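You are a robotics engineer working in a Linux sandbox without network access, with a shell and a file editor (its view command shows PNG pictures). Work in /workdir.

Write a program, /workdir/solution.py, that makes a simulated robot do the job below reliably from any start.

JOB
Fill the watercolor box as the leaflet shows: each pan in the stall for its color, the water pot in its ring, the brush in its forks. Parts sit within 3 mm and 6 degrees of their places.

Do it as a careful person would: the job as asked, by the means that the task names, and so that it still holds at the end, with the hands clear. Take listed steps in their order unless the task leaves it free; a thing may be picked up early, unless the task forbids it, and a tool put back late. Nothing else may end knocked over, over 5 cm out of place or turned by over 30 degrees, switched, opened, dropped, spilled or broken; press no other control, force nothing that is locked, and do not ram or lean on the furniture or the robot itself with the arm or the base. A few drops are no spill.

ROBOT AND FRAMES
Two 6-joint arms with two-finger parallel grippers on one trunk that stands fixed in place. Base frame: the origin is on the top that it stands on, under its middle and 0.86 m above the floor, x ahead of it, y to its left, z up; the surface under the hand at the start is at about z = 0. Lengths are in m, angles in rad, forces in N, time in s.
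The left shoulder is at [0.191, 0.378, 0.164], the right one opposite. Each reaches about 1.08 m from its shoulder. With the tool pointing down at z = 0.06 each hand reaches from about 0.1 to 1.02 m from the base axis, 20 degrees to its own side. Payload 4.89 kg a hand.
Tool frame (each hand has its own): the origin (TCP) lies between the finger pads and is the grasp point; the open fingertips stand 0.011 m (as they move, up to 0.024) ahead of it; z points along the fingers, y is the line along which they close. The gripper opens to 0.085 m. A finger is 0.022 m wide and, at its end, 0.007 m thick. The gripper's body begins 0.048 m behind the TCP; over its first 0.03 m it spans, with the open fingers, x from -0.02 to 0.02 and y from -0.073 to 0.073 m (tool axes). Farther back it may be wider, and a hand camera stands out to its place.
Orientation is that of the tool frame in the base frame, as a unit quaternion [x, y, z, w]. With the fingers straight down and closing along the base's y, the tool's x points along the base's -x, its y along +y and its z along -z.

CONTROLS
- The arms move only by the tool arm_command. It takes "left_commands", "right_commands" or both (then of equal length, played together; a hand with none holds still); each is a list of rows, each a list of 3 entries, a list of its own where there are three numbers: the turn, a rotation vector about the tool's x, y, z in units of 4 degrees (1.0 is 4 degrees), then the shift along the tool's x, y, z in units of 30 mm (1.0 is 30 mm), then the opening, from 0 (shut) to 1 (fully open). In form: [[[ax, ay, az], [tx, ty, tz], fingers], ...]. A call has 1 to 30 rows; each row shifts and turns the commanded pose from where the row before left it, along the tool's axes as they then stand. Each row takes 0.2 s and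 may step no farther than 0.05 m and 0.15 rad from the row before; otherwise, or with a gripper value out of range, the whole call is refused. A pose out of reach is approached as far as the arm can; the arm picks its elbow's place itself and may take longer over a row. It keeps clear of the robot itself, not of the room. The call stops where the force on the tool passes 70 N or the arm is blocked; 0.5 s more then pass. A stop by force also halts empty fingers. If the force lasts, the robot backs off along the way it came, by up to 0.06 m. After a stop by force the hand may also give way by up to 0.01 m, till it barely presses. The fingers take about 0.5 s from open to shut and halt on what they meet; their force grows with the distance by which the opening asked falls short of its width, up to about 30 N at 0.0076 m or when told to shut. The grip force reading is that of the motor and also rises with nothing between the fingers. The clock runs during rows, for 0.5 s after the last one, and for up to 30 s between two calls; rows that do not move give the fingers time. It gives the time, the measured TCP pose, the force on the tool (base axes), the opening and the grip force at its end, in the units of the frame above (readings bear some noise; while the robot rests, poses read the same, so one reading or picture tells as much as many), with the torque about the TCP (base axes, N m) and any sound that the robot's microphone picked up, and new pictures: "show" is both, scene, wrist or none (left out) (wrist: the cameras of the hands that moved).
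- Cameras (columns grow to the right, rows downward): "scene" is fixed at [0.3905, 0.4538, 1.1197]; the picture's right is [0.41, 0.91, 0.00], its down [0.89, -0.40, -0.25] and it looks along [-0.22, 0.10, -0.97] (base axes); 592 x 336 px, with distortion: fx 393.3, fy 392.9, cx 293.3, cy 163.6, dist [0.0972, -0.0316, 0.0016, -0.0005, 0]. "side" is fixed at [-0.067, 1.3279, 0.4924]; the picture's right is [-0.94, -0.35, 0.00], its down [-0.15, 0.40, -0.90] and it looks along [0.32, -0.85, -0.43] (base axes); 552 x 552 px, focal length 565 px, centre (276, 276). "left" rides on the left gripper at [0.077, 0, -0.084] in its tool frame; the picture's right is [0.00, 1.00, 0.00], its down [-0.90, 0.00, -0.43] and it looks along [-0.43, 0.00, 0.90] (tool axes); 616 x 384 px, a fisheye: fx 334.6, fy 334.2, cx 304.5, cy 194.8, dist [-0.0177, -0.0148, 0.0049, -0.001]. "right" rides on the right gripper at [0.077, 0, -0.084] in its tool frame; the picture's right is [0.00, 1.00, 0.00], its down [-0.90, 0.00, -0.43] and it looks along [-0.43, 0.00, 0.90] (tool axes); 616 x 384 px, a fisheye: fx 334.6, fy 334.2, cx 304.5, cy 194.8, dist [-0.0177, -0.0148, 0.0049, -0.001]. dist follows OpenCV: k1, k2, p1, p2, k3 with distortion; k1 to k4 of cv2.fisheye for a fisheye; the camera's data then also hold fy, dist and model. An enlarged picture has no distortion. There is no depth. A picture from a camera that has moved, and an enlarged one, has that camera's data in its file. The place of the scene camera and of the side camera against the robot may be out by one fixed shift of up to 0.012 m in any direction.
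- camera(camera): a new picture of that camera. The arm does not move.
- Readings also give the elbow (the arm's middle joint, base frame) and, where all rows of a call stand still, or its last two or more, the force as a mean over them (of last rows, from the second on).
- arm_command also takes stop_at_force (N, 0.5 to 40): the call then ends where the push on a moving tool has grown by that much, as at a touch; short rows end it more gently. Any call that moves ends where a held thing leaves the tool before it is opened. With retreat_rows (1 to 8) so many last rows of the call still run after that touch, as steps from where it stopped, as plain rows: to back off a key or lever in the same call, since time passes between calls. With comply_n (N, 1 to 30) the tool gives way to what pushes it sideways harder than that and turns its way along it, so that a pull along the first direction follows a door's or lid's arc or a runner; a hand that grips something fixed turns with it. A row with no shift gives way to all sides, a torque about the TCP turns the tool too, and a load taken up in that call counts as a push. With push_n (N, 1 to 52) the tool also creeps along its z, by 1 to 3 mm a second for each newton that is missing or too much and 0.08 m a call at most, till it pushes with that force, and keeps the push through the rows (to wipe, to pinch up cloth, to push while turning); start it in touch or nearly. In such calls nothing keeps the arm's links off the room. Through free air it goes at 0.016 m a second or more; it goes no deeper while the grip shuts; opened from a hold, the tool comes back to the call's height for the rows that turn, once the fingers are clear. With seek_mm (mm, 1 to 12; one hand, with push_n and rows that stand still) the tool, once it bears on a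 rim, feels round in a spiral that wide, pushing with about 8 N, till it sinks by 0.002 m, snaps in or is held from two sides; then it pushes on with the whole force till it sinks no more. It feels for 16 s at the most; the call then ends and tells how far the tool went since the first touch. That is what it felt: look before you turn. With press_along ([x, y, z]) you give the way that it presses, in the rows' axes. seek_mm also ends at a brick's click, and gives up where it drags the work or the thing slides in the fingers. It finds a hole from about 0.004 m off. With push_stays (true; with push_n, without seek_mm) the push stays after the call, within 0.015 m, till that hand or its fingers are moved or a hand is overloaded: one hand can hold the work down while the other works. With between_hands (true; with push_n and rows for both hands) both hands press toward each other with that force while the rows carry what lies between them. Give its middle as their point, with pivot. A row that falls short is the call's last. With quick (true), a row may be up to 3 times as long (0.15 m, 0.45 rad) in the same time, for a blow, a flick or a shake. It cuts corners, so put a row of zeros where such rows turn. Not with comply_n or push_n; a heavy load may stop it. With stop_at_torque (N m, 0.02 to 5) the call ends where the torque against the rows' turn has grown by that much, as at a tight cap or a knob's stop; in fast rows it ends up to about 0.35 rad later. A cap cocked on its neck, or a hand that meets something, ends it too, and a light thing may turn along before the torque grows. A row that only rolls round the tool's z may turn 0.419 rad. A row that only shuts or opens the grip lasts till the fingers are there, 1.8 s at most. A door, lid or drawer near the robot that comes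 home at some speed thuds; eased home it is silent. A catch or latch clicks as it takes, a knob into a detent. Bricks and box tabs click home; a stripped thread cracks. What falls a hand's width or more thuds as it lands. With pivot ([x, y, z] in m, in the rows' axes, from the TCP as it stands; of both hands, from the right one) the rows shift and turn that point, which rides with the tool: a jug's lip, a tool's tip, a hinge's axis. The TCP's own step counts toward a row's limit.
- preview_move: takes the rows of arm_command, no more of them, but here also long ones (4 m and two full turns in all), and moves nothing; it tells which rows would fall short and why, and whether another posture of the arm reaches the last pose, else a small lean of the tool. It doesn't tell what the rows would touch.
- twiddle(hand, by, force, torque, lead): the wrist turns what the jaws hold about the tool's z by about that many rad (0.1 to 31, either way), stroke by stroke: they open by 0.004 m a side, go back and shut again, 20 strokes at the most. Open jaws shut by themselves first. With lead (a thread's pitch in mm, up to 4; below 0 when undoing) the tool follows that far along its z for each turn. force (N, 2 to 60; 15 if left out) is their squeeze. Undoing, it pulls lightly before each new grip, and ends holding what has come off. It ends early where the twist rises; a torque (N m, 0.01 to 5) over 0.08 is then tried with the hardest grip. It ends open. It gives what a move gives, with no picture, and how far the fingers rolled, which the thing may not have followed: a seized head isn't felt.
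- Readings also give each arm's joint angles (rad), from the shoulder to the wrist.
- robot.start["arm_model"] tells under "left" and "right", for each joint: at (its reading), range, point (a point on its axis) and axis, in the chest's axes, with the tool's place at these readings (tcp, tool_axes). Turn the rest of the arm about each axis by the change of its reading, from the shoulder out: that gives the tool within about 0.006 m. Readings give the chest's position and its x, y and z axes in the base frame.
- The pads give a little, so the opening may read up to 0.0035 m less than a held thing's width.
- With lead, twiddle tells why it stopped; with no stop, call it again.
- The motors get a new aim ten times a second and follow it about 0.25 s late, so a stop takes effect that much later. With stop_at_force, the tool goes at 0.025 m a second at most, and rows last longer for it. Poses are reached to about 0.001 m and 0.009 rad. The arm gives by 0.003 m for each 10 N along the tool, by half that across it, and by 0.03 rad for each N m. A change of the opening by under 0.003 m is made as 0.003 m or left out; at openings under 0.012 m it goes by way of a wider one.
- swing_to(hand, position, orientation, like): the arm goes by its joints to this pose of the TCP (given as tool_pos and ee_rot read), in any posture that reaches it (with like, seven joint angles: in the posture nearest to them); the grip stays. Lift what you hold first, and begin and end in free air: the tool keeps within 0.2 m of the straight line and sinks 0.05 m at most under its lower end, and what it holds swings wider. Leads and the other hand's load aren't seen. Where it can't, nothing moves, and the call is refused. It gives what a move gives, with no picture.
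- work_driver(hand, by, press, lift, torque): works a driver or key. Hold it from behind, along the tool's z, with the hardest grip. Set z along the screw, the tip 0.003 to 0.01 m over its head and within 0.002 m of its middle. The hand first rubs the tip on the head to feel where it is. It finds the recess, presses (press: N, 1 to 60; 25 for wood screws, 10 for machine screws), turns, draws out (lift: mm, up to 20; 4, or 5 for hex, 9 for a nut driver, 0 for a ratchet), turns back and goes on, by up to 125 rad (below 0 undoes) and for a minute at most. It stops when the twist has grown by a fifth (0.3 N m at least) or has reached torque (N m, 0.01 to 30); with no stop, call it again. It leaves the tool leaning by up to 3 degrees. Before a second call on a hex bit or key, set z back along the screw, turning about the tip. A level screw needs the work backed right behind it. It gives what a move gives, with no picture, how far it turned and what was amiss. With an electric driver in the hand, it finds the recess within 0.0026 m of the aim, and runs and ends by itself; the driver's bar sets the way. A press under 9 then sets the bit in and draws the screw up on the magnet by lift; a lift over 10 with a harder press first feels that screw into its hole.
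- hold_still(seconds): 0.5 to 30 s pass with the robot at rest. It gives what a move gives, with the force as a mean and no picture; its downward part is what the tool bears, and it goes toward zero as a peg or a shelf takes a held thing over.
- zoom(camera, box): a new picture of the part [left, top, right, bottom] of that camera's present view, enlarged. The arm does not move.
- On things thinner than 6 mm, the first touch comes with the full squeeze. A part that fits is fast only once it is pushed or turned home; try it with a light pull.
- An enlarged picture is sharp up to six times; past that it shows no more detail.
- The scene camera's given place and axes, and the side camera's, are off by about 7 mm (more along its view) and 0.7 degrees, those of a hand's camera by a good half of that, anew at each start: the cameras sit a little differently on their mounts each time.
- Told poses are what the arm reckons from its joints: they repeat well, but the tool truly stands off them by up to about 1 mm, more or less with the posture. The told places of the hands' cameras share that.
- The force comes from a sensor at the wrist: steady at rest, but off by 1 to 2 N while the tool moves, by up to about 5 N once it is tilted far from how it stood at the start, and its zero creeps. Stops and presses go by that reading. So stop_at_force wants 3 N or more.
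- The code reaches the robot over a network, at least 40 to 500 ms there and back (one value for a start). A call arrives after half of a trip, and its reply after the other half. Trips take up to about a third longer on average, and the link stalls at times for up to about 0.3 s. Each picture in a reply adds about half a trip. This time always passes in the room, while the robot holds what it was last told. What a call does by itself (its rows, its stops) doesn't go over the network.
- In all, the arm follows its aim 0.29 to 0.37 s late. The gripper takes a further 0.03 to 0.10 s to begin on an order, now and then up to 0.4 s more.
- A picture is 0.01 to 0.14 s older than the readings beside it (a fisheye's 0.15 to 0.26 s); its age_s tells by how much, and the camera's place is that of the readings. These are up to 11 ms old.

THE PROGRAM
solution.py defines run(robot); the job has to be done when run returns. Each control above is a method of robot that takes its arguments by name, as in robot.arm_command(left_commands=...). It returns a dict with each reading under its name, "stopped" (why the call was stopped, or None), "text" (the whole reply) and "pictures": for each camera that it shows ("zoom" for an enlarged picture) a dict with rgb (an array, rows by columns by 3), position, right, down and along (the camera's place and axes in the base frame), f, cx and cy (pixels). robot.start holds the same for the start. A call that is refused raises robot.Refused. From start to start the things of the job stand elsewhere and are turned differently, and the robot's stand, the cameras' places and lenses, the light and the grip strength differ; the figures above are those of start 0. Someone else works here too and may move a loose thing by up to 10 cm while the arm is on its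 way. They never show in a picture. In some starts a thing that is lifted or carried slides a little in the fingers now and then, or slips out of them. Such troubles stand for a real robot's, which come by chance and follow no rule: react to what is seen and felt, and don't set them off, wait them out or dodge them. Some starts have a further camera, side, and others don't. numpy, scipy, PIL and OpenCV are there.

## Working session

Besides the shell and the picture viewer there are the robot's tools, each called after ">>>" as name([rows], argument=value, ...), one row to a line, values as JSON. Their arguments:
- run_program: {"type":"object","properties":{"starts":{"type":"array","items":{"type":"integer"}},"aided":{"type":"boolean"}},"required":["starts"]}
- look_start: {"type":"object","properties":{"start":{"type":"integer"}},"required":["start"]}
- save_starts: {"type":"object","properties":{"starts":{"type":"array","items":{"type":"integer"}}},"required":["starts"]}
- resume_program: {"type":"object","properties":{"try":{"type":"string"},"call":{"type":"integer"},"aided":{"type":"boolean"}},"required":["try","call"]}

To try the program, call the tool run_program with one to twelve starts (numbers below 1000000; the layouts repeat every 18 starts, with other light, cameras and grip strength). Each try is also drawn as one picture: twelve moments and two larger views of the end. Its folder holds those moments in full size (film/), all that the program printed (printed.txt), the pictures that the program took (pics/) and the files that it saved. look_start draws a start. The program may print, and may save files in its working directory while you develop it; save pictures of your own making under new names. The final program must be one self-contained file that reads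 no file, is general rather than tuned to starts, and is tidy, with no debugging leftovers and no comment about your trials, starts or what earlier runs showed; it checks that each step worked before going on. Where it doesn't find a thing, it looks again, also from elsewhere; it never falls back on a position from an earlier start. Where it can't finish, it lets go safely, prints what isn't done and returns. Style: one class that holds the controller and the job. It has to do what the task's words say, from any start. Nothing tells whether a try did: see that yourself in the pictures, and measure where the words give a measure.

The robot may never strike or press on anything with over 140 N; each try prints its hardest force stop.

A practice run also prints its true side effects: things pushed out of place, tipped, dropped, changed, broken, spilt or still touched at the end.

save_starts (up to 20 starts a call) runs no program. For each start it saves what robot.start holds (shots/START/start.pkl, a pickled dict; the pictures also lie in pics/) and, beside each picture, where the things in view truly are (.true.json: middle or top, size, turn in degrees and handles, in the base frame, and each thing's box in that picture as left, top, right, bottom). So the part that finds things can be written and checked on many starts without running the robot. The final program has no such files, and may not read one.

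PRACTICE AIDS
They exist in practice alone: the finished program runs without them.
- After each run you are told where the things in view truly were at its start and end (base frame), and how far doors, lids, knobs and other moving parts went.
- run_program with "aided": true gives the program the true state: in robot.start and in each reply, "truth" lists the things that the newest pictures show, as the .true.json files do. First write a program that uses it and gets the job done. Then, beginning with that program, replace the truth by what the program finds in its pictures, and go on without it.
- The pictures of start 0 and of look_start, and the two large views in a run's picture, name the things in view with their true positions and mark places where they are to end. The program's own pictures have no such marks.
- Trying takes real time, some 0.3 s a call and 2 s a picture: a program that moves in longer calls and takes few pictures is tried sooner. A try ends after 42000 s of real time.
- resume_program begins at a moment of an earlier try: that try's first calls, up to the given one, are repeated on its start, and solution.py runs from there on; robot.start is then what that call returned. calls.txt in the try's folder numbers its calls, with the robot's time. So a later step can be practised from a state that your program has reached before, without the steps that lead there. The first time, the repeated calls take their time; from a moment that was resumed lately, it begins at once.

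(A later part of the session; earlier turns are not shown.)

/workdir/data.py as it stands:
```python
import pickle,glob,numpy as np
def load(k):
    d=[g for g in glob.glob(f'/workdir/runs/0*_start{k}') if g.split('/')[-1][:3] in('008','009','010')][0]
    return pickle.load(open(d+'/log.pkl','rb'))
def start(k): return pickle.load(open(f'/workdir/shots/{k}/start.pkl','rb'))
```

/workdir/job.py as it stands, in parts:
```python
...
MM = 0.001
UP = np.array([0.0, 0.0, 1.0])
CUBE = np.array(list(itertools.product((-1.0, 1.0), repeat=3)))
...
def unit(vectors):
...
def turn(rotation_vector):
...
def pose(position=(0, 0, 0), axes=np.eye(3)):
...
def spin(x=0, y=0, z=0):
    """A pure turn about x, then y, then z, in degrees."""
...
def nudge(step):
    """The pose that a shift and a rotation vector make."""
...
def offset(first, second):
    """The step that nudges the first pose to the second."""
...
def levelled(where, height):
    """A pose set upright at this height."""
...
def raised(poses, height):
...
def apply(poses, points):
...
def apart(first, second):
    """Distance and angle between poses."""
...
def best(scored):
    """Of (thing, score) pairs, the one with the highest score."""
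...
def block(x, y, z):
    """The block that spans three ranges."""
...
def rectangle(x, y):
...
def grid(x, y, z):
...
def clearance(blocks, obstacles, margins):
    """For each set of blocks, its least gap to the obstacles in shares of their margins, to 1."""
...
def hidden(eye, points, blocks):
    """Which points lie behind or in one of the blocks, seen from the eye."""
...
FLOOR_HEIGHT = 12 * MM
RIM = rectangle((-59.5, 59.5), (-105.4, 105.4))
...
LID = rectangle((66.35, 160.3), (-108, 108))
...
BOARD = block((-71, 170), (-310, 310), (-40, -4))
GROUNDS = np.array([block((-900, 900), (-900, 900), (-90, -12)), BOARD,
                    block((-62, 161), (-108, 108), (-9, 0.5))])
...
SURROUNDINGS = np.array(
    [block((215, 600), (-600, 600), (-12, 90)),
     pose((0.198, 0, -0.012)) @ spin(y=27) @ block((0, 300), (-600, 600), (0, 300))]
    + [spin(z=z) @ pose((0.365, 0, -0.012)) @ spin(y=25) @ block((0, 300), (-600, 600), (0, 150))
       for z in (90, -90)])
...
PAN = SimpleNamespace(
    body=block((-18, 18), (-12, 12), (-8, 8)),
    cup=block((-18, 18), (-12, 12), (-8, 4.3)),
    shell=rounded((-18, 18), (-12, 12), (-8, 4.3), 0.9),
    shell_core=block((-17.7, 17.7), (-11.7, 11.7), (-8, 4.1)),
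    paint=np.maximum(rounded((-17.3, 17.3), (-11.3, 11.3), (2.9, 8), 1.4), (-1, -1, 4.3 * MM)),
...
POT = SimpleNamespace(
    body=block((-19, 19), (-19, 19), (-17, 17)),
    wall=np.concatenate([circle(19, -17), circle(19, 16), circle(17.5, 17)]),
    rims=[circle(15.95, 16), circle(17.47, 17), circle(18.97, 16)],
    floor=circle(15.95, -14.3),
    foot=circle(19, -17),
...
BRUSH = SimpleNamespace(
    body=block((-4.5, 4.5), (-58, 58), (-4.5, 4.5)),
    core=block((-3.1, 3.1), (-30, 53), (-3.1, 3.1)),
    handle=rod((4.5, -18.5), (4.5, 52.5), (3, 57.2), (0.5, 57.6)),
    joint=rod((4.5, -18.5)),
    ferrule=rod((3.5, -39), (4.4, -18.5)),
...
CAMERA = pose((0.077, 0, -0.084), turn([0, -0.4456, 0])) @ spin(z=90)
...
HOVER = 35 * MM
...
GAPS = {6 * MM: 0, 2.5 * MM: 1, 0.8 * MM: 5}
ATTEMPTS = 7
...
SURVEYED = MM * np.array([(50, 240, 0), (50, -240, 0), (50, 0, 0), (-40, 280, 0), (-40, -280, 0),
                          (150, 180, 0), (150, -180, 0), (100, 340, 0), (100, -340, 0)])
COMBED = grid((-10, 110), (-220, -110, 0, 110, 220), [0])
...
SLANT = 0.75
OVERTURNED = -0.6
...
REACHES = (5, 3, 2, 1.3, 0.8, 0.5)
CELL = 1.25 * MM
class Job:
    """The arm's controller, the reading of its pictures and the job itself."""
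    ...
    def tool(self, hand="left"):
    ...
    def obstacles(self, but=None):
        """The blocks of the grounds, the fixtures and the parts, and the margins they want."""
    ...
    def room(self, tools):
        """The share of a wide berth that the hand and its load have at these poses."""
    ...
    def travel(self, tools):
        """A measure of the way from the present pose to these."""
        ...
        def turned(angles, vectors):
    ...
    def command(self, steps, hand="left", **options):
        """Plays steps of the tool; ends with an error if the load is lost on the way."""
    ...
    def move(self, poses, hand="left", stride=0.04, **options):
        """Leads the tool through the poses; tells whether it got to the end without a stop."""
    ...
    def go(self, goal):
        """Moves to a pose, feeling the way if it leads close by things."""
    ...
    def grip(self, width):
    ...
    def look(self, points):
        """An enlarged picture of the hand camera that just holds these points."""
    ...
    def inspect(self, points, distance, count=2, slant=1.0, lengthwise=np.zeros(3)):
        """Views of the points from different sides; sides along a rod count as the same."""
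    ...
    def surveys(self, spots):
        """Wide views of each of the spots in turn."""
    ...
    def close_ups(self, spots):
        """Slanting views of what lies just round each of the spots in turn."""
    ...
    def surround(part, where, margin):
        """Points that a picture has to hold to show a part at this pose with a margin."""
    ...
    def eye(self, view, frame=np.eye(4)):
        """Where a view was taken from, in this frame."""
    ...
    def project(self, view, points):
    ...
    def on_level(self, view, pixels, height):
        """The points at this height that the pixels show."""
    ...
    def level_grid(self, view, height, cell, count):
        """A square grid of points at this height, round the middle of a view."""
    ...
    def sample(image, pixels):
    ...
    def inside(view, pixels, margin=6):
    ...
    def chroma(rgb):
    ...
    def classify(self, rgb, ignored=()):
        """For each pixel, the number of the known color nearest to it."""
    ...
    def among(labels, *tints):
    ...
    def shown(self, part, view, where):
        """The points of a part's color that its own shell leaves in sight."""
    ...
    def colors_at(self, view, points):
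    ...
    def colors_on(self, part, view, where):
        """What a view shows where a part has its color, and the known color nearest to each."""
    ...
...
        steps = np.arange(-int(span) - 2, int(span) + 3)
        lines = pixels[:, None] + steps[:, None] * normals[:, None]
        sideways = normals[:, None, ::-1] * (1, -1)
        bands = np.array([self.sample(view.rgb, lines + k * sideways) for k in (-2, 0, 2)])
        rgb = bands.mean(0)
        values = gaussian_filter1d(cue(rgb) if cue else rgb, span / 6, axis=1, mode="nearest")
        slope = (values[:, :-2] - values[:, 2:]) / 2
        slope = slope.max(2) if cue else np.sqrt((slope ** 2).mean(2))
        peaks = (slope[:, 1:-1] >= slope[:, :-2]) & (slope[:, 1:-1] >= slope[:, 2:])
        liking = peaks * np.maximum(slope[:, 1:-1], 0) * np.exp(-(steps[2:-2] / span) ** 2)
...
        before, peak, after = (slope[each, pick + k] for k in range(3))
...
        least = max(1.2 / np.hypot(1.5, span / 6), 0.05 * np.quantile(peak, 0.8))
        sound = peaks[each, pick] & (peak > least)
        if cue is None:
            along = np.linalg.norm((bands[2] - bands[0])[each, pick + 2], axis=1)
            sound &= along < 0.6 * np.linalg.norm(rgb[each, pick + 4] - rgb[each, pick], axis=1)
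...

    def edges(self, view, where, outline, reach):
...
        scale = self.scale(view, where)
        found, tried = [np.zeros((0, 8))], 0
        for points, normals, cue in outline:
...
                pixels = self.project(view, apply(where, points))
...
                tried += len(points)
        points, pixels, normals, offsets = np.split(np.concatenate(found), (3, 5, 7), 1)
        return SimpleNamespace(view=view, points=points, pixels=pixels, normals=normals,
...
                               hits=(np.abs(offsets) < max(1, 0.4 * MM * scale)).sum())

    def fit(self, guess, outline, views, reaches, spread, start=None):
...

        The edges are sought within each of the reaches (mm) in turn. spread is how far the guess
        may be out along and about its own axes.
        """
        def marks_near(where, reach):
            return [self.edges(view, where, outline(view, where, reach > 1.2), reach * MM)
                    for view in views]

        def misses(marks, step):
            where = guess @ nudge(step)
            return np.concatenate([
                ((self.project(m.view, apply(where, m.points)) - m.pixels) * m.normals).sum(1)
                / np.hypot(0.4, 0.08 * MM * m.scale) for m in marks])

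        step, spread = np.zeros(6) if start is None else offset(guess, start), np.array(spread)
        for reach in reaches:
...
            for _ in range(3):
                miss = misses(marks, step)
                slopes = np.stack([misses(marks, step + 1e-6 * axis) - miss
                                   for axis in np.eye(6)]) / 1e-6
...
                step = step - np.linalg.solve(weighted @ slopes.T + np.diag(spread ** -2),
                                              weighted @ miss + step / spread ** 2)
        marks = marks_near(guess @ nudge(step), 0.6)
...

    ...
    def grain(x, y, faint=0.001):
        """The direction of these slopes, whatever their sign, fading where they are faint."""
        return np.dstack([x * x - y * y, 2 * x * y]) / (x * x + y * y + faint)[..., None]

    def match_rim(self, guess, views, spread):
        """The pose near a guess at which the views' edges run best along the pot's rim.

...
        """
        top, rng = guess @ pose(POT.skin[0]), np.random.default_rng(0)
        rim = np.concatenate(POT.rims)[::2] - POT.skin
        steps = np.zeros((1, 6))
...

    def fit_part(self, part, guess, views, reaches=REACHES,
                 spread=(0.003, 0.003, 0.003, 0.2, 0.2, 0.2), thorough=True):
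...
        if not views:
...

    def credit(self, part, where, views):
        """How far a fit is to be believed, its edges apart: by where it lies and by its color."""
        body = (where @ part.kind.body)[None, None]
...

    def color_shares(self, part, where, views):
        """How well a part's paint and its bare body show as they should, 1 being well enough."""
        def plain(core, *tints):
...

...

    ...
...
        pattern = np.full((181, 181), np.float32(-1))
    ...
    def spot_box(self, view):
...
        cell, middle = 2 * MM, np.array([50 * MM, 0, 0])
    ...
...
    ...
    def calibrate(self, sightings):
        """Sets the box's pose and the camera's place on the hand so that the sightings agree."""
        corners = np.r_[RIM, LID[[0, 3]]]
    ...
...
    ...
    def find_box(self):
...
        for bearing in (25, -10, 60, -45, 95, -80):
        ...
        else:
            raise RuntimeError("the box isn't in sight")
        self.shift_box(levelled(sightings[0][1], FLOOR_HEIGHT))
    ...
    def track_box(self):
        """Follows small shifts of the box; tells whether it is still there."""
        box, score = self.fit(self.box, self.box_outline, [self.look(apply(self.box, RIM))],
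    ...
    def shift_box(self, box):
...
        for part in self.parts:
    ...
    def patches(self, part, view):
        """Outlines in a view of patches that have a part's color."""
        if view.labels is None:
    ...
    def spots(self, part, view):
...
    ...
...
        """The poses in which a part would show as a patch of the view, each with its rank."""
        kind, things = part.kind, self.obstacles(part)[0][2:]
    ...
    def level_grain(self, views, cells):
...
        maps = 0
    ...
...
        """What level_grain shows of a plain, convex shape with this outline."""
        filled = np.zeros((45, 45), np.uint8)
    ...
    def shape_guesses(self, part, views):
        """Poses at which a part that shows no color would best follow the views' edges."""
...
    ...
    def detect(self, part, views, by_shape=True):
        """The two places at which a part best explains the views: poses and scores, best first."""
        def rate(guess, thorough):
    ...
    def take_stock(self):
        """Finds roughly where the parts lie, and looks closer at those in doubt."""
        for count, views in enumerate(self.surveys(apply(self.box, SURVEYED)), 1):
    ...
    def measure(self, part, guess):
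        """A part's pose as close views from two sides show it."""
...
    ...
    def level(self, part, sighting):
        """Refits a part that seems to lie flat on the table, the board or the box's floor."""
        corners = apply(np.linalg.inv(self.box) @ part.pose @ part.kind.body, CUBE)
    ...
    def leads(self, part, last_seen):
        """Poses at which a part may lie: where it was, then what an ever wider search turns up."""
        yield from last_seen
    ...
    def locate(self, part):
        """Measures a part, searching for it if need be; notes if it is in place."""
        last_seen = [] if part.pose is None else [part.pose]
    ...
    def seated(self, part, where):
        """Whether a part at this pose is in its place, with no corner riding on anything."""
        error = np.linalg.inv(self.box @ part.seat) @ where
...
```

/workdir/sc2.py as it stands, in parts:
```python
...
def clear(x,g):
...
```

```bash
cd /workdir && cat > part3.py <<'EOF'
    # ------------------------------------------------------------------ fitting

    def crossings(self, view, pixels, normals, cue, span):
        """How far along each normal the best edge within the span lies, and whether it's sound."""
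        steps = np.arange(-int(span) - 2, int(span) + 3)
        lines = pixels[:, None] + steps[:, None] * normals[:, None]
        sideways = normals[:, None, ::-1] * (1, -1)
        bands = np.array([self.sample(view.rgb, lines + k * sideways) for k in (-2, 0, 2)])
        rgb = bands.mean(0)
        values = gaussian_filter1d(cue(rgb) if cue else rgb, span / 6, axis=1, mode="nearest")
        slope = (values[:, :-2] - values[:, 2:]) / 2
        slope = slope.max(2) if cue else np.sqrt((slope ** 2).mean(2))
        peaks = (slope[:, 1:-1] >= slope[:, :-2]) & (slope[:, 1:-1] >= slope[:, 2:])
        liking = peaks * np.maximum(slope[:, 1:-1], 0) * np.exp(-(steps[2:-2] / span) ** 2)
        pick, each = liking.argmax(1), np.arange(len(pixels))
        before, peak, after = (slope[each, pick + k] for k in range(3))
        fraction = (after - before) / np.maximum(4 * peak - 2 * before - 2 * after, 1e-6)
        least = max(1.2 / np.hypot(1.5, span / 6), 0.05 * np.quantile(peak, 0.8))
        sound = peaks[each, pick] & (peak > least)
        if cue is None:
            along = np.linalg.norm((bands[2] - bands[0])[each, pick + 2], axis=1)
            sound &= along < 0.6 * np.linalg.norm(rgb[each, pick + 4] - rgb[each, pick], axis=1)
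        return steps[2 + pick] + fraction, sound

    def edges(self, view, where, outline, reach):
        """The picture's edges within reach of an outline, and how many lie right on it."""
        scale = self.scale(view, where)
        found, tried = [np.zeros((0, 8))], 0
        for points, normals, cue in outline:
            if len(points):
                pixels = self.project(view, apply(where, points))
                offsets, sound = self.crossings(view, pixels, normals, cue, max(reach * scale, 2))
                pixels += offsets[:, None] * normals
                found.append(np.c_[points, pixels, normals, offsets][sound])
                tried += len(points)
        points, pixels, normals, offsets = np.split(np.concatenate(found), (3, 5, 7), 1)
        return SimpleNamespace(view=view, points=points, pixels=pixels, normals=normals,
                               scale=scale, tried=tried,
                               hits=(np.abs(offsets) < max(1, 0.4 * MM * scale)).sum())

    def fit(self, guess, outline, views, reaches, spread, start=None):
        """The pose at which an outline best meets the views' edges, and its score.

        The edges are sought within each of the reaches (mm) in turn. spread is how far the guess
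        may be out along and about its own axes.
        """
        def marks_near(where, reach):
            return [self.edges(view, where, outline(view, where, reach > 1.2), reach * MM)
                    for view in views]

        def misses(marks, step):
            where = guess @ nudge(step)
            return np.concatenate([
                ((self.project(m.view, apply(where, m.points)) - m.pixels) * m.normals).sum(1)
                / np.hypot(0.4, 0.08 * MM * m.scale) for m in marks])

        step, spread = np.zeros(6) if start is None else offset(guess, start), np.array(spread)
        for reach in reaches:
            marks, tolerance = marks_near(guess @ nudge(step), reach), 1 + 2 * reach
            for _ in range(3):
                miss = misses(marks, step)
                slopes = np.stack([misses(marks, step + 1e-6 * axis) - miss
                                   for axis in np.eye(6)]) / 1e-6
                weighted = slopes / (tolerance ** 2 + miss ** 2) / 4
                step = step - np.linalg.solve(weighted @ slopes.T + np.diag(spread ** -2),
                                              weighted @ miss + step / spread ** 2)
        marks = marks_near(guess @ nudge(step), 0.6)
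        tried = max(sum(m.tried for m in marks), 45 * len(views))
        return guess @ nudge(step), sum(m.hits for m in marks) / tried

    @staticmethod
    def grain(x, y, faint=0.001):
        """The direction of these slopes, whatever their sign, fading where they are faint."""
        return np.dstack([x * x - y * y, 2 * x * y]) / (x * x + y * y + faint)[..., None]

    def match_rim(self, guess, views, spread):
        """The pose near a guess at which the views' edges run best along the pot's rim.

        Its three circles are easily taken for one another, so many poses are rated at once.
        """
        top, rng = guess @ pose(POT.skin[0]), np.random.default_rng(0)
        rim = np.concatenate(POT.rims)[::2] - POT.skin
        steps = np.zeros((1, 6))
        for view in views:
            if view.grain is None:
                view.grain = self.grain(*np.gradient(np.log(view.rgb.mean(2) + 8))[::-1])
        for sigma in np.outer(1.3 * 0.5 ** np.arange(5), spread):
            steps = rng.choice(steps, 1500) + rng.normal(0, sigma, (1500, 6))
            rims, support = apply(top, rim @ turn(-steps[:, 3:]) + steps[:, None, :3]), 0
            for view in views:
                pixels = self.project(view, rims)
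                x, y = np.moveaxis(unit(pixels - pixels.mean(1, keepdims=True)), 2, 0)
                wanted = np.dstack([x * x - y * y, 2 * x * y])
                grain = cv2.GaussianBlur(view.grain, (0, 0), sigma[0] * self.scale(view, top) / 4)
                support += (self.sample(grain, pixels) * wanted).sum((1, 2))
            steps = steps[np.argsort(-support)[:30]]
        return top @ nudge(steps[0]) @ pose(-POT.skin[0])

    def fit_part(self, part, guess, views, reaches=REACHES,
                 spread=(0.003, 0.003, 0.003, 0.2, 0.2, 0.2), thorough=True):
        """The pose near a guess at which a part best explains the views, and its score."""
        if not views:
            return guess, 0
        outline = functools.partial(self.part_outline, part)
        where, score = self.fit(guess, outline, views, reaches, spread)
        if thorough and part.kind is POT and 0.25 < score < 0.85 and where[2, 2] > 0.3:
            start = self.match_rim(guess, views, spread)
            where, score = best([(where, score),
                                 self.fit(guess, outline, views, (1.1, 0.7, 0.5), spread, start)])
        return where, score * self.credit(part, where, views)

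    def credit(self, part, where, views):
        """How far a fit is to be believed, its edges apart: by where it lies and by its color."""
        body = (where @ part.kind.body)[None, None]
        others = [other.pose @ other.kind.body for other in self.parts
                  if other is not part and other.pose is not None
                  and other.kind is not POT and other.score > 0.6]
        sunk = clearance(body, [*self.box @ GROUNDS, *others], MM)[0] < -5
        afloat = not self.held and clearance(body, self.obstacles(part)[0], 8 * MM)[0] == 1
        return 0.6 ** sum([sunk, afloat]) * min(1, *self.color_shares(part, where, views))

    def color_shares(self, part, where, views):
        """How well a part's paint and its bare body show as they should, 1 being well enough."""
        def plain(core, *tints):
            points = apply(where @ core, 0.6 * CUBE)
            colors = np.concatenate([self.colors_at(view, points) for view in views])
            return self.among(self.classify(colors), *tints).sum() / (0.65 * len(colors) + 1)

        if part.kind is BRUSH:
            return [1]
        if part.kind is POT:
            # With its mouth out of sight the pot shows fewer edges, and these are met more easily.
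            open_end = max(self.eye(view, where)[2] for view in views) > 50 * MM
            return [plain(POT.body, "grey", "black", "wood", "oak", "brown"),
                    1 if open_end else 0.8]
        if where[2, 2] < OVERTURNED:
            return [plain(PAN.cup, "grey")]
        labels = np.concatenate([self.colors_on(part, view, where)[1] for view in views])
        paints = ~self.among(labels, *{"grey", "black"} - {part.tint})
        return [self.among(labels, part.tint).sum() / (0.45 * paints.sum() + 5),
                plain(PAN.cup, "grey", "black", part.tint) if where[2, 2] < 0.6 else 1]

    # ------------------------------------------------------------------ finding the box

    @staticmethod
    def box_pattern(yaw, middle, cell):
        """The shades of the board, the black rim, the tray and the lid, seen from above."""
        pattern = np.full((181, 181), np.float32(-1))
        for shape, shade in ((rectangle((-75, 175), (-125, 125)), 0.45),
                             (rectangle((-63, 67), (-109, 109)), 0.0), (RIM, 0.9), (LID, 1.0)):
            cells = apply(spin(z=yaw), shape - middle)[:, 1::-1] / cell + 90
            cv2.fillConvexPoly(pattern, np.int32(16 * cells), shade, shift=4)
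        return np.where(pattern < 0, 0, pattern - pattern[pattern >= 0].mean())

    def spot_box(self, view):
        """The pose of the box in a view, and its score."""
        cell, middle = 2 * MM, np.array([50 * MM, 0, 0])
        ground = self.level_grid(view, FLOOR_HEIGHT, cell, 300)
        pixels = self.project(view, ground)
        plan, seen = np.log(8 + self.sample(view.rgb, pixels)[..., 2]), self.inside(view, pixels)
        plan = np.where(seen, plan, np.median(plan[seen]))
        matches = []
        for yaw in range(0, 360, 3):
            pattern = self.box_pattern(yaw, middle, cell)
            _, match, _, (column, row) = cv2.minMaxLoc(
                cv2.matchTemplate(plan, pattern, cv2.TM_CCORR))
            where = pose(ground[row + 90, column + 90]) @ spin(z=yaw) @ pose(-middle)
            matches.append((where, match))
        first = np.argmax([match for _, match in matches])
        quarters = [best([matches[(first + quarter + k) % 120] for k in range(-2, 3)])[0]
                    for quarter in range(0, 120, 30)]
        return best(self.fit(guess, self.box_outline, [view], (6, 4, 2, 1, 0.5),
                             (0.01, 0.01, 0.01, 0.01, 0.01, 0.05)) for guess in quarters)

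    def box_sightings(self, points, distance, count):
        """Of some new views of these points, those that show the box, each with its pose."""
        fits = [(view, *self.spot_box(view)) for view in self.inspect(points, distance, count)]
        return [(view, where) for view, where, score in fits if score > 0.7]

    def calibrate(self, sightings):
        """Sets the box's pose and the camera's place on the hand so that the sightings agree."""
        corners = np.r_[RIM, LID[[0, 3]]]
        seen = [self.project(view, apply(where, corners)) for view, where in sightings]
        spread = np.repeat([0.02, 0.001, 0.05, 0.004, 0.008], [3, 2, 1, 3, 3])

        def misses(step):
            self.camera_fix = nudge(step[6:])
            placed = apply(self.box @ nudge(step), corners)
            angles = [(self.project(view, placed) - pixels) / view.focal
                      for (view, _), pixels in zip(sightings, seen)]
            return np.r_[np.ravel(angles) / 0.002, step / spread]

        solution = least_squares(misses, np.zeros(12), loss="soft_l1", x_scale=MM).x
        self.camera_fix = nudge(solution[6:])
        self.shift_box(self.box @ nudge(solution))

    def gauge_light(self, views):
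        """Takes the light's strength and color cast from the white lid."""
        lid = apply(self.box, grid((70, 80, 150), range(-100, 101, 10), [0]))
        whites = np.concatenate([self.colors_at(view, lid) for view in views])
        unclipped = whites.max(1) < max(240, np.quantile(whites.max(1), 0.1) + 1)
        self.white = np.median(whites.mean(1))
        self.cast = np.median(self.chroma(whites[unclipped]), 0)

    def find_box(self):
        """Looks for the box round the arm, then from all sides to tune the camera."""
        for bearing in (25, -10, 60, -45, 95, -80):
            sector = pose((*self.base[:2], FLOOR_HEIGHT)) @ spin(z=bearing)
            sightings = self.box_sightings(apply(sector, rectangle((90, 390), (-160, 160))), 0.4, 1)
            if sightings:
                break
        else:
            raise RuntimeError("the box isn't in sight")
        self.shift_box(levelled(sightings[0][1], FLOOR_HEIGHT))
        sightings += self.box_sightings(apply(self.box, rectangle((-70, 165), (-115, 115))), 0.3, 7)
        self.calibrate(sightings)
        self.gauge_light([view for view, _ in sightings])

    def track_box(self):
        """Follows small shifts of the box; tells whether it is still there."""
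        box, score = self.fit(self.box, self.box_outline, [self.look(apply(self.box, RIM))],
                              (2, 1, 0.5), (0.0007, 0.0007, 0.0003, 0.002, 0.002, 0.004))
        if score > 0.5:
            self.shift_box(levelled(box, self.box[2, 3]))
        return score > 0.12

    def shift_box(self, box):
        """Takes this for the box's pose; the parts that sit in it go along."""
        for part in self.parts:
            if part.done:
                part.pose = box @ np.linalg.inv(self.box) @ part.pose
        self.box = box

    # ------------------------------------------------------------------ finding the parts

    def patches(self, part, view):
        """Outlines in a view of patches that have a part's color."""
        if view.labels is None:
            view.labels = self.classify(view.rgb)
        masks, least = [self.among(view.labels, part.tint)], 1.2 * MM
        if part.kind is POT:
            masks, least = [self.among(view.labels, "grey", "black")], 12 * MM
        elif part.tint == "black":
            masks.append(masks[0] & (view.rgb.mean(2) < 0.3 * self.white))
        size = int(least * view.focal / self.eye(view)[2]) | 1
        disc = cv2.getStructuringElement(cv2.MORPH_ELLIPSE, (size, size))
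        for mask in masks:
            opened = cv2.morphologyEx(mask.astype(np.uint8), cv2.MORPH_OPEN, disc)
            for outline in cv2.findContours(opened, cv2.RETR_LIST, cv2.CHAIN_APPROX_SIMPLE)[0]:
                yield cv2.convexHull(outline)[:, 0]

    def spots(self, part, view):
        """The middles and bearings of the largest patches near the board that might be a part."""
        height, (least, most), found = self.box[2, 3] + 0.01, part.kind.area, []
        for hull in self.patches(part, view):
            flat = np.float32(self.on_level(view, hull, height)[:, :2] / MM)
            moments = cv2.moments(flat)
            if not (least < moments["m00"] < most and self.inside(view, hull, 2).all()):
                continue
            middle = np.divide((moments["m10"], moments["m01"]), moments["m00"])
            _, (length, breadth), bearing = cv2.minAreaRect(flat)
            bearing += 90 * (length < breadth)
            # Where the brush lies on a red pan, only the patch's longest span is its own.
            if part.kind is BRUSH and min(length, breadth) > 16:
                start, end = max(itertools.combinations(flat, 2),
                                 key=lambda ends: np.linalg.norm(ends[0] - ends[1]))
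                middle, bearing = (start + end) / 2, np.degrees(np.arctan2(*(end - start)[::-1]))
            spot = pose((*MM * middle, height)) @ spin(z=bearing)
            dot = spot @ block((-1, 1), (-1, 1), (-1, 1))
            near_board = clearance(dot[None, None], [self.box @ BOARD], 0.15)[0] < 1
            if near_board and not hidden(self.eye(view), spot[None, :3, 3], view.blocks)[0]:
                found.append((moments["m00"], spot))
        return [spot for _, spot in sorted(found, key=lambda pair: -pair[0])[:8]]

    def color_guesses(self, part, view):
        """The poses in which a part would show as a patch of the view, each with its rank."""
        kind, things = part.kind, self.obstacles(part)[0][2:]
        for spot in self.spots(part, view):
            pixel = self.project(view, spot[None, :3, 3])
            on_things = hidden(self.eye(view), spot[None, :3, 3] - 0.01 * UP, things)[0]
            grounds = (-4, 6, 16) if on_things else (-4,)
            for ground, (rank, rest) in itertools.product(grounds, enumerate(kind.rests)):
                half = apply(rest @ kind.body, CUBE)[:, 2].max()
                where = raised(spot, MM * ground - 0.01 + half) @ rest
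                marks = self.shown(part, view, where)
                if kind is POT and where[2, 2] < 0.4:
                    marks = where[None, :3, 3] + half * UP
                if len(marks):
                    shift = self.on_level(view, pixel, marks[:, 2].mean())[0] - marks.mean(0)
                    yield rank, pose(shift) @ where

    def level_grain(self, views, cells):
        """On a level grid: the run of the views' edges, and how far each cell isn't plain."""
        maps = 0
        for view in views:
            pixels = self.project(view, cells)
            blur = 0.5 * CELL * view.focal / self.eye(view)[2]
            rgb = self.sample(cv2.GaussianBlur(view.rgb, (0, 0), blur), pixels)
            grain = self.grain(*np.gradient(np.log(rgb[..., 2] + 8)))
            colored = np.linalg.norm(self.chroma(rgb) - self.cast, axis=2) > 0.4
            marred = np.linalg.norm(grain, axis=2) + colored
            maps += np.dstack([grain, marred]) * self.inside(view, pixels)[..., None]
        return np.float32(maps)

    def shape_pattern(self, loop):
        """What level_grain shows of a plain, convex shape with this outline."""
        filled = np.zeros((45, 45), np.uint8)
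        corners = np.int32(16 * (loop[:, 1::-1] / CELL + 22))
        cv2.fillConvexPoly(filled, corners, 255, cv2.LINE_AA, 4)
        edges = self.grain(*np.gradient(cv2.GaussianBlur(filled / 255, (0, 0), 0.7)), 0.05)
        within = cv2.erode(filled, np.ones((7, 7))) / 255
        return np.float32(np.dstack([edges / np.linalg.norm(edges, axis=2).sum(),
                                     -0.5 * within / within.sum()]))

    def shape_guesses(self, part, views):
        """Poses at which a part that shows no color would best follow the views' edges."""
        cells = self.level_grid(views[0], 0, CELL, 320)
        for rest, loop in part.kind.shapes:
            half, top = apply(rest @ part.kind.body, CUBE)[:, 2].max(), apply(rest, loop)[0, 2]
            heights = self.box[2, 3] + half + MM * np.array([-12, -4, 1, 8, 16])
            maps = [self.level_grain(views, cells + (height + top) * UP) for height in heights]
            turns = [spin(z=yaw) @ rest for yaw in range(0, 180, 6 if len(loop) == 4 else 180)]
            patterns = [self.shape_pattern(apply(way, loop)) for way in turns]
            matches = np.array([[cv2.matchTemplate(level, pattern, cv2.TM_CCORR) for level in maps]
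                                for pattern in patterns])
            for _ in range(3):
                way, level, row, column = np.unravel_index(matches.argmax(), matches.shape)
                yield pose(cells[row + 22, column + 22] + heights[level] * UP) @ turns[way]
                matches[..., max(row - 12, 0):row + 12, max(column - 12, 0):column + 12] = -np.inf

    def detect(self, part, views, by_shape=True):
        """The two places at which a part best explains the views: poses and scores, best first."""
        def rate(guess, thorough):
            showing = [view for view in views
                       if self.inside(view, self.project(view, guess[None, :3, 3]))[0]]
            where, score = self.fit_part(part, guess, showing, thorough=thorough)
            return where, score * (1 if len(showing) > 1 else 0.7)

        guesses = [guess for view in views for guess in self.color_guesses(part, view)]
        fits, found = [], []
        for rank in range(len(part.kind.rests)):
            fits += [rate(where, False) for its_rank, where in guesses if its_rank == rank]
            if rank == 1 and by_shape and len(views) > 1 and best(fits)[1] < 0.8:
                fits += [rate(where, False) for where in self.shape_guesses(part, views)]
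            if best(fits)[1] > (0.8 if rank > 3 else 0.92):
                break
        while fits and len(found) < 2:
            where, score = best(fits)
            found.append(best([(where, score), rate(where, True)]))
            fits = [fit for fit in fits if apart(where, fit[0])[0] > 15 * MM]
        return sorted(found, key=lambda fit: -fit[1])

    def take_stock(self):
        """Finds roughly where the parts lie, and looks closer at those in doubt."""
        for count, views in enumerate(self.surveys(apply(self.box, SURVEYED)), 1):
            for part in self.parts:
                if part.score < (0.8 if count <= 2 else 0.45):
                    found = [fit for fit in self.detect(part, views, False) if fit[1] > 0.38]
                    part.pose, part.score = best([(part.pose, part.score), *found])
            if count >= 2 and all(part.pose is not None for part in self.parts):
                break
        for part in self.parts:
            if part.score < 0.72:
                self.locate(part)

    def measure(self, part, guess):
        """A part's pose as close views from two sides show it."""
        toppled = part.kind is not BRUSH and guess[2, 2] < 0.3
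        views = self.inspect(self.surround(part, guess, 20 * MM), 0.2,
                             slant=SLANT if toppled else 1,
                             lengthwise=guess[:3, 1] * (part.kind is BRUSH))
        where, score = best(self.fit_part(part, guess, views, reaches)
                            for reaches in (REACHES, REACHES[3:]))
        if score < 0.8:
            where, score = best([(where, score), *self.detect(part, views)])
        if part.kind is POT and where[2, 2] < 0.3:
            where, score = best([(where, score), self.fit_part(part, where @ spin(x=180), views)])
        if part.kind is BRUSH:
            where = where @ spin(y=np.degrees(np.arctan2(where[2, 0], where[2, 2])))
        return SimpleNamespace(pose=where, score=score, views=views)

    def level(self, part, sighting):
        """Refits a part that seems to lie flat on the table, the board or the box's floor."""
        corners = apply(np.linalg.inv(self.box) @ part.pose @ part.kind.body, CUBE)
        low = np.sort(corners[:, 2])[:4]
        ground = min((-12 * MM, -4 * MM, 0), key=lambda height: abs(height - low.mean()))
        if np.ptp(low) < 4 * MM and abs(ground - low.mean()) < 2 * MM:
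            upward = unit(part.pose[2, :3] * (np.abs(part.pose[2, :3]) > 0.9))
            flat = part.pose @ pose(axes=turn(np.cross(upward, part.pose[2, :3])))
            spread = np.r_[0.002 - 0.0018 * np.abs(upward), 0.003 + 0.1 * np.abs(upward)]
            where, score = self.fit_part(part, raised(flat, ground - low.mean()), sighting.views,
                                         (1, 0.5), spread)
            if score > sighting.score - 0.12:
                part.pose = where

    def leads(self, part, last_seen):
        """Poses at which a part may lie: where it was, then what an ever wider search turns up."""
        yield from last_seen
        near = [where[:3, 3] for where in last_seen]
        for views in itertools.chain(self.close_ups(near),
                                     self.surveys([*near, *apply(self.box, SURVEYED)]),
                                     self.close_ups(apply(self.box, COMBED))):
            yield from (where for where, score in self.detect(part, views) if score > 0.35)

    def locate(self, part):
        """Measures a part, searching for it if need be; notes if it is in place."""
        last_seen = [] if part.pose is None else [part.pose]
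        part.pose, sightings, ruled_out = None, [], []
        for guess in self.leads(part, last_seen):
            if any(apart(guess, other)[0] < 8 * MM for other in ruled_out):
                continue
            sightings.append(self.measure(part, guess))
            distance, angle = apart(guess, sightings[-1].pose)
            if sightings[-1].score > 0.4 and (distance > 15 * MM or angle > 1):
                sightings.append(self.measure(part, sightings[-1].pose))
            elif sightings[-1].score < 0.5 and len(sightings) > 1:
                ruled_out.append(guess)
            if max(seen.score for seen in sightings) > max(0.6, 0.77 - 0.03 * len(sightings)):
                break
        sighting = max(sightings, key=lambda seen: seen.score, default=None)
        if sighting and sighting.score > 0.55:
            part.pose, part.score = sighting.pose, sighting.score
            part.done = self.seated(part, sighting.pose)
            self.level(part, sighting)

    def seated(self, part, where):
        """Whether a part at this pose is in its place, with no corner riding on anything."""
        error = np.linalg.inv(self.box @ part.seat) @ where
        corners = apply(part.kind.body, CUBE)
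        rise = (apply(error, corners) - corners)[:, 2].max()
        return (np.linalg.norm(error[:2, 3]) < 2.6 * MM and rise < 2.7 * MM
                and apart(part.kind.alike, error)[1].min() < np.radians(10))

EOF
cat > part4.py <<'EOF'
    # ------------------------------------------------------------------ planning

    @staticmethod
    def hover(tools):
        """The poses from which the open fingers come straight down round a part."""
        jaws = tools[..., :3, 1]
        above = tools.copy()
        above[..., :3, 3] += HOVER * unit(UP - jaws * jaws[..., 2:])
        return above

    def risks(self, part, where, gap, wanted=True, slack=0):
        """For each wanted grasp of a part at this pose: how risky it is, and the tool's pose.

        The fingers stand open by the gap on either side, and may graze things by the slack, a
        share of their margins. What can't be done is infinitely risky.
        """
        grasps = part.kind.grasps
        tools = (where @ part.kind.alike)[:, None] @ grasps.tools
        from_above = (tools[..., 2, 2] < -0.45) & (np.abs(tools[..., 2, 1]) < 0.6)
        risk = np.where(wanted & from_above, 0.0, np.inf)
        left = np.isfinite(risk)
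        leeway = self.leeway(tools[left])
        risk[left] += np.where(leeway > 0, 2 * np.maximum(0, 1 - leeway / 0.02) ** 2, np.inf)
        for width in np.unique(grasps.widths):
            hand = self.hand(width + 2 * gap)
            for blocks in (hand[:2], hand[2:]):
                left = np.isfinite(risk) & (grasps.widths == width)
                share = clearance(tools[left][:, None] @ blocks, *self.obstacles(part))
                risk[left] += np.where(share > 0.1 - slack, 4 * (1 - share) ** 2, np.inf)
            left = np.isfinite(risk) & (grasps.widths == width)
            share = clearance(tools[left][:, None] @ hand, self.box @ SURROUNDINGS, 15 * MM)
            risk[left] += 3 * (1 - share)
        left = np.isfinite(risk)
        eyes = unit((tools[left] @ CAMERA)[:, :3, 3] - where[:3, 3])
        risk[left] += (np.where(self.leeway(self.hover(tools[left])) > 0, 0, np.inf)
                       + 1.5 * (1 - eyes[:, 2]) + 1.5 * (1 + tools[left][:, 2, 2])
                       + 0.1 * self.travel(tools[left]))
        for tried in self.tried:
            risk += 2 * (np.abs((tools - tried) * (1, 1, 1, 30)).max((2, 3)) < 0.3)
        choice, each = risk.argmin(0), np.arange(len(grasps.tools))
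        return risk[choice, each], tools[choice, each]

    def resting_places(self, part, rest):
        """Poses on a free spot of the board where a part can be set down to be taken anew."""
        height = -4 * MM - apply(rest @ part.kind.body, CUBE)[:, 2].min()
        spots = self.box @ np.array([pose((MM * x, MM * side * y, height)) for x in (50, 75, 100)
                                     for y in range(160, 250, 20) for side in (-1, 1)])
        cubes = spots[:, None] @ block((-9, 9), (-9, 9), (-9, 9))
        free = clearance(cubes, self.obstacles(part)[0][2:], 0.06)
        distances = np.linalg.norm(spots[:, :3, 3] - part.pose[:3, 3], axis=1)
        spot = spots[np.argmax(free - 0.5 * distances)]
        return [spot @ spin(z=yaw) @ rest for yaw in range(0, 360, 30)]

    def plans(self, part, picks, drop, rest):
        """Rated plans that take a part to its seat, or that first set it down in this way."""
        def options(putting, puts, final):
            for gap, taking, takes in picks:
                total = grasps.poor + taking + putting + GAPS[gap]
                index = total.argmin()
                yield SimpleNamespace(take=takes[index], put=puts[index], gap=gap,
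                                      width=grasps.widths[index], final=final), -total[index]

        grasps = part.kind.grasps
        seating, seats = self.risks(part, raised(self.box @ part.seat, drop), 1.7 * MM)
        plans = list(options(seating, seats, True))
        if best(plans)[1] >= -7 or not np.isfinite(seating).any():
            return plans
        takeable = np.isfinite([taking for _, taking, _ in picks]).any(0)
        for goal in self.resting_places(part, rest):
            retaking, _ = self.risks(part, goal, 6 * MM, np.isfinite(seating))
            onward = (grasps.poor + seating + retaking).min()
            # A toppled part is moved to a free spot even if it takes two more moves from there.
            if part.pose[2, 2] < 0.7:
                onward = min(onward, 20)
            if np.isfinite(onward):
                putting, puts = self.risks(part, goal, 1.7 * MM, takeable)
                plans += options(putting + 1 + 0.7 * onward, puts, False)
        return plans

    def plan(self, part):
        """The best way to bring a part to its seat, or else to a place where it lies better."""
        for slack, drop in itertools.product((0, 0.6), (part.kind.drop, 8 * MM, 15 * MM)):
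            picks = [(gap, *self.risks(part, part.pose, gap, slack=slack)) for gap in GAPS]
            for rest in part.kind.stages:
                plan, rating = best(self.plans(part, picks, drop, rest))
                if np.isfinite(rating):
                    return plan
        return None

    # ------------------------------------------------------------------ handling a part

    def pick(self, part, plan):
        """Takes a part as planned, after a last look at it, and lifts it."""
        self.tried.append(plan.take)
        self.width = plan.width + 2 * plan.gap
        self.go(self.hover(plan.take))
        view = self.look(self.surround(part, part.pose, 10 * MM))
        found, score = self.fit_part(part, part.pose, [view], REACHES[2:],
                                     (0.0007, 0.0007, 0.0003, 0.02, 0.02, 0.02))
        if score < 0.45 * part.score:
            self.tried.pop()
            raise RuntimeError("it isn't where it was")
        grasp = np.linalg.inv(part.pose) @ plan.take
        part.pose, take = found, found @ grasp
        self.move([self.hover(take)])
        arrived = self.move([take], stride=0.004, stop_at_force=6)
        if not arrived and apart(take, self.tool())[0] > 2 * MM:
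            raise RuntimeError("the fingers didn't get down round it")
        # The jaws will push the part to their middle.
        hold = np.linalg.inv(grasp)
        hold[:3, 3] = (np.linalg.inv(self.tool()) @ part.pose)[:3, 3]
        hold[1, 3] = self.off_centre
        self.held = SimpleNamespace(part=part, pose=hold, width=plan.width, grasp=grasp, take=take)
        self.grip(max(0, plan.width - 8 * MM))
        self.move([self.hover(take)], stride=0.01)

    def measure_hold(self, part):
        """Measures how the held part sits in the fingers, in which it may have slid or turned."""
        def refit(reaches, shift, twist, doubt):
            spread = np.r_[shift * (1 - jaws) + 0.0005 * jaws, 0.012 + twist * jaws]
            where, score = self.fit_part(part, part.pose, [view], reaches, spread)
            return where, score - doubt

        jaws = np.abs(self.held.pose[1, :3])
        view = self.look(self.surround(part, part.pose, 15 * MM))
        found, score = best([refit(REACHES[2:], 0.0012, 0.01, 0), refit(REACHES, 0.003, 0.01, 0.03),
                             refit(REACHES, 0.004, 0.15, 0.15)])
        if score > 0.4:
            self.held.pose = np.linalg.inv(self.tool()) @ found
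            self.off_centre += 0.4 * (self.held.pose[1, 3] - self.off_centre)
        part.pose = self.tool() @ self.held.pose

    def place(self, part, plan):
        """Sets the held part down as planned, or back where it lay if the box has gone."""
        goal = np.linalg.inv(self.box) @ plan.put @ np.linalg.inv(self.held.grasp)
        self.go(raised(plan.put, HOVER))
        self.measure_hold(part)
        if plan.final and not self.track_box():
            self.go(self.hover(self.held.take))
            self.set_down(self.held.take)
            self.find_box()
            raise RuntimeError("the box isn't where it was")
        self.set_down(self.box @ goal @ np.linalg.inv(self.held.pose), plan.final)
        part.pose = self.box @ (part.seat if plan.final else goal)

    def set_down(self, put, into_seat=False):
        """Lowers the load gently, to this pose of the tool or to a touch, and lets go.

        If it comes to bear on the edge of its seat, it is first felt into it.
        """
        self.move([raised(put, HOVER * 0.8), raised(put, 10 * MM)], stride=0.004, stop_at_force=4)
        self.move([put], stride=0.002, stop_at_force=4)
        if into_seat and 2 * MM < (self.tool() - put)[2, 3] < 10 * MM:
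            down = -self.tool()[2, :3]
            self.command([np.eye(4)] * 3, push_n=6, seek_mm=4, press_along=down.tolist())
        self.let_go()

    def let_go(self):
        """Opens the fingers a little and lifts them clear."""
        self.held = None
        self.grip(self.state["left_opening"] + 3.4 * MM)
        self.move([self.hover(self.tool())], stride=0.008)

    def retreat(self):
        """After a mishap: sets down whatever is between the fingers and lifts them clear."""
        self.held = None
        self.grip(self.width)
        if self.state["left_opening"] > self.width + 2.5 * MM:
            low = raised(self.tool(), 10 * MM - self.tool()[2, 3])
            self.move([low], stride=0.004, stop_at_force=4)
            self.let_go()
        elif self.room(self.tool()[None])[0] < 1:
            self.move([self.hover(self.tool())], stride=0.008)

    # ------------------------------------------------------------------ the job

    def park_right_arm(self):
        """Takes the right hand up and over to its own side, out of the left arm's way."""
        idle = self.tool("right")
        aside = pose(self.base * (1, -1, 1) + (0.32, 0.12, 0.18), idle[:3, :3])
        self.move([raised(idle, 0.06), aside], "right")

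    def fill(self, part):
        """Brings a part to its seat and sees that it sits there; begins anew after a mishap."""
        for _ in range(ATTEMPTS):
            try:
                self.locate(part)
                plan = None if part.done or part.pose is None else self.plan(part)
                if plan is None:
                    return
                self.pick(part, plan)
                self.place(part, plan)
            except RuntimeError as mishap:
                print(f"{part.name}: {mishap}")
                self.retreat()

    def review(self):
        """Looks over the filled box; a part that doesn't show in its seat is no longer done."""
        views = self.inspect(apply(self.box, RIM), 0.22)
        for part in self.parts:
            if part.done:
                where, score = self.fit_part(part, part.pose, views, REACHES[2:],
                                             (0.002, 0.002, 0.002, 0.05, 0.05, 0.05))
                part.done = score > 0.6 and self.seated(part, where)

    def work(self):
        """Seats the parts in the leaflet's order, then mends what a look over the box shows."""
        self.park_right_arm()
        self.find_box()
        self.take_stock()
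        for last in (False, False, True):
            for part in self.parts:
                if not part.done:
                    self.fill(part)
            if not last:
                self.review()
            if all(part.done for part in self.parts):
                return

    def run(self):
        try:
            self.work()
        except (RuntimeError, self.robot.Refused) as trouble:
            print(f"Stopped: {trouble}")
            self.retreat()
        left = [part.name for part in self.parts if not part.done]
        print(f"Not in place: {', '.join(left)}." if left else "The box is filled.")


def run(robot):
    Job(robot).run()
EOF
cat part1.py part2.py part3.py part4.py > job.py; rm part1.py part2.py part3.py part4.py; wc -l job.py; awk 'length>100{print FILENAME":"FNR": "length}' job.py; python -c "import job"; cat rp.py | cut -c1-260; cat p3.py | cut -c1-220
```

```text
1453 job.py
"""replay tools: R=Run('013_start6'); J,part,views,e=R.get(n,tag)"""
from dev import *
import glob,json
from devrun import d6,yl
class Run:
    def __init__(s,name):
        s.d='/workdir/runs/'+name; s.name=name; s.log=pickle.load(open(s.d+'/log.pkl','rb'))
        z=[int(l.split()[0]) for l in open(s.d+'/calls.txt') if l.split()[-1]=='zoom']
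        s.pic=dict(zip(z,sorted(glob.glob(s.d+'/pics/*zoom.png'),key=lambda f:int(f.split('/')[-1].split('_')[0]))))
        s.J=Job(SimpleNamespace(start=start(0))); s.J.state=dict(s.J.state)
    def view(s,v):
        rgb=cv2.imread(s.pic[v['n']])[...,::-1].astype(np.float32)
        return SimpleNamespace(rgb=cv2.GaussianBlur(rgb,(0,0),1.0),labels=None,**{'grain':None,**v})
    def load(s,e):
        J=s.J; J.box,J.camera_fix,J.cast=e['box'],e['fix'],e['cast']; J.white=e.get('white') or {'0':166,'6':236,'9':205,'14':166,'17':199}[s.name.split('start')[1]]
        for p,(T,d) in zip(J.parts,e['parts']): p.pose,p.done=T,d
        return J,next((p for p in J.parts if p.name==e['part']),None),[s.view(v) for v in e['views']],e
    def get(s,n,tag=None,part=None):
        return s.load(next(e for e in s.log if e['n']==n and tag in(None,e['tag']) and part in(None,e['part'])))
def over(J,p,v,T,size=400,pad=1.25):
    u=J.project(v,apply(T@p.kind.body,CUBE));c=(u.max(0)+u.min(0))/2;h=np.ptp(u,axis=0).max()/2*pad
    k=size/(2*h); M=np.array([[k,0,size/2-k*c[0]],[0,k,size/2-k*c[1]]])
    im=cv2.warpAffine(v.rgb,M,(size,size),flags=cv2.INTER_CUBIC); im=(255*(im.clip(0,255)/255)**.7).astype('uint8')
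    o=J.part_outline(p,v,T); m=J.edges(v,T,o,.6*MM); f=lambda x:tuple(np.int32((x*k+M[:,2])*16))
    for pts,n,cue in o:
        for x in J.project(v,apply(T,pts)): cv2.circle(im,f(x),22,(255,0,255),-1,cv2.LINE_AA,4)
    for x in m.pixels: cv2.circle(im,f(x),16,(0,255,0),-1,cv2.LINE_AA,4)
    cv2.putText(im,'%d %.2f'%(v.n,m.hits/max(m.tried,1)),(4,16),0,.5,(255,255,0),1)
    return im
from p2 import *
if __name__=='__main__':
    A=[(0,7,(90,0,0),(-31,0),0,0),(0,5,(90,0,0),(-31,-28),0,0),(0,5,(90,0,0),(-31,-75),0,90),(0,0,(90,0,0),(-70,30),-4,90),(0,0,(0,0,0),(20,120),-4,0),(0,2,(0,0,0),(20,120),-4,0),(0,2,(0,0,0),(20,126),-4,90)]
    for o in Pool(2).imap(work,A): print(o,flush=True)
```

```bash
cd /workdir && cat > eq.py <<'EOF'
"""feeds the recorded pictures of a run to two versions of the program; compares their commands"""
import sys,glob,json,pickle,importlib,numpy as np,cv2
from scipy.spatial.transform import Rotation as R
from data import start
class Mock:
    class Refused(Exception): pass
    def __init__(s,name):
        s.start=start(0); s.st={k:v for k,v in s.start.items() if k!='pictures'}; s.out=[]
        s.pics=sorted(glob.glob('runs/%s/pics/*zoom.png'%name),key=lambda f:int(f.split('/')[-1].split('_')[0]))
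        log=pickle.load(open('runs/%s/log.pkl'%name,'rb')); s.views={v['n']:v for e in log for v in e['views']}
        s.z=[int(l.split()[0]) for l in open('runs/%s/calls.txt'%name) if l.split()[-1]=='zoom']; s.k=0
    def arm_command(s,**kw):
        s.st=dict(s.st,stopped=None)
        for h in('left','right'):
            if h+'_commands' in kw:
                p=np.array(s.st[h+'_tool_pos']); r=R.from_quat(s.st[h+'_ee_rot'])
                for a,t,o in kw[h+'_commands']: p=p+r.apply(np.array(t)*.03); r=r*R.from_rotvec(np.radians(4)*np.array(a))
                s.st[h+'_tool_pos']=p.round(4); s.st[h+'_ee_rot']=r.as_quat().round(4); s.st[h+'_opening']=s.J.held.width-.001 if s.J.held else o*.085
                s.out.append(np.r_[p,r.as_rotvec(),o,len(kw[h+'_commands']),len(kw)])
        return s.st
    def zoom(s,camera,box):
        if s.k>=len(s.pics): raise EOFError
        v=s.views[s.z[s.k]]; rgb=cv2.imread(s.pics[s.k])[...,::-1]; s.k+=1; c=v['camera']; s.out.append(np.array(box)/1e5)
        return dict(pictures=dict(zoom=dict(rgb=rgb,position=c[:3,3],right=c[:3,0],down=c[:3,1],along=c[:3,2],f=v['focal'],cx=v['centre'][0],cy=v['centre'][1])))
def go(a):
    m=importlib.import_module(a[0]); r=Mock(a[1]); r.J=m.Job(r)
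    try: r.J.run()
    except EOFError: print('out of pictures')
    return r.out
if __name__=='__main__':
    from multiprocessing import Pool
    for name in sys.argv[3:]:
        A,B=Pool(2).map(go,[(m,name) for m in sys.argv[1:3]])
        d=[np.abs(a-b).max() if len(a)==len(b) else 9 for a,b in zip(A,B)]
        print(name,len(A),len(B),'largest difference',max(d),'first >1e-4 at',next((i for i,x in enumerate(d) if x>1e-4),None),flush=True)
EOF
export OMP_NUM_THREADS=1 OPENBLAS_NUM_THREADS=1; time timeout 570 python eq.py job_v6 job 020_start219 020_start221 020_start220
```

```text
out of pictures
purple pan: it isn't where it was
purple pan: it isn't where it was
purple pan: it isn't where it was
out of pictures
020_start219 261 225 largest difference 25.0 first >1e-4 at 25
green pan: it isn't where it was
The box is filled.
green pan: it isn't where it was
The box is filled.
020_start221 351 351 largest difference 1.0 first >1e-4 at 25
The box is filled.
The box is filled.
020_start220 344 344 largest difference 0.015669436359954103 first >1e-4 at 34
real	9m11.394s
user	17m35.627s
sys	0m15.236s
```

```bash
cd /workdir && python - <<'E'
s=open('job.py').read()
a="whites = np.concatenate([self.colors_at(view, lid) for view in views])"
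assert a in s
open('job_t.py','w').write(s.replace(a,"whites = np.concatenate([self.sample(view.rgb, pixels)[self.inside(view, pixels)] for view in views for pixels in [self.project(view, lid[None])]])"))
E
export OMP_NUM_THREADS=1 OPENBLAS_NUM_THREADS=1; time timeout 570 python eq.py job_v6 job_t 020_start221 020_start220
```

```text
green pan: it isn't where it was
The box is filled.
green pan: it isn't where it was
The box is filled.
020_start221 351 351 largest difference 1.0 first >1e-4 at 25
The box is filled.
The box is filled.
020_start220 344 344 largest difference 0.014525910709860312 first >1e-4 at 34
real	4m21.507s
user	8m24.568s
sys	0m9.356s
```

```bash
cd /workdir && cat > eq2.py <<'EOF'
from eq import *
np.set_printoptions(precision=5,suppress=True,linewidth=200)
def go(a):
    m=importlib.import_module(a[0]); r=Mock(a[1]); J=r.J=m.Job(r)
    J.find_box(); o=[J.box,J.camera_fix,J.cast,J.white]
    J.take_stock(); return o+[p.pose for p in J.parts]+[np.array([p.score for p in J.parts])]
if __name__=='__main__':
    from multiprocessing import Pool
    A,B=Pool(2).map(go,[(m,sys.argv[3]) for m in sys.argv[1:3]])
    print(['%.1e'%np.abs(a-b).max() for a,b in zip(A,B)]); print(A[-1]); print(B[-1])
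EOF
export OMP_NUM_THREADS=1 OPENBLAS_NUM_THREADS=1; time python eq2.py job_v6 job_t 020_start221;  python eq2.py job_v6 job_v6 020_start221
```

```text
['1.2e-09', '1.2e-09', '0.0e+00', '0.0e+00', '1.4e-04', '3.3e-03', '6.2e-08', '1.0e-04', '1.1e-02', '7.0e-10', '2.0e-09', '9.8e-10', '8.9e-04', '1.3e-10', '1.7e-01', '1.3e-01', '2.7e-02']
[0.95109 0.83234 0.87006 0.96296 0.77717 0.79191 0.87363 0.84211 0.9734  0.95628 0.81505 0.7937 ]
[0.95109 0.84431 0.87006 0.96296 0.76087 0.79191 0.87363 0.84211 0.96809 0.95628 0.8172  0.82051]
['0.0e+00', '0.0e+00', '0.0e+00', '0.0e+00', '0.0e+00', '0.0e+00', '0.0e+00', '0.0e+00', '0.0e+00', '0.0e+00', '0.0e+00', '0.0e+00', '0.0e+00', '0.0e+00', '0.0e+00', '0.0e+00', '0.0e+00']
[0.95109 0.83234 0.87006 0.96296 0.77717 0.79191 0.87363 0.84211 0.9734  0.95628 0.81505 0.7937 ]
[0.95109 0.83234 0.87006 0.96296 0.77717 0.79191 0.87363 0.84211 0.9734  0.95628 0.81505 0.7937 ]
real	1m38.283s
user	3m11.370s
sys	0m1.662s
```

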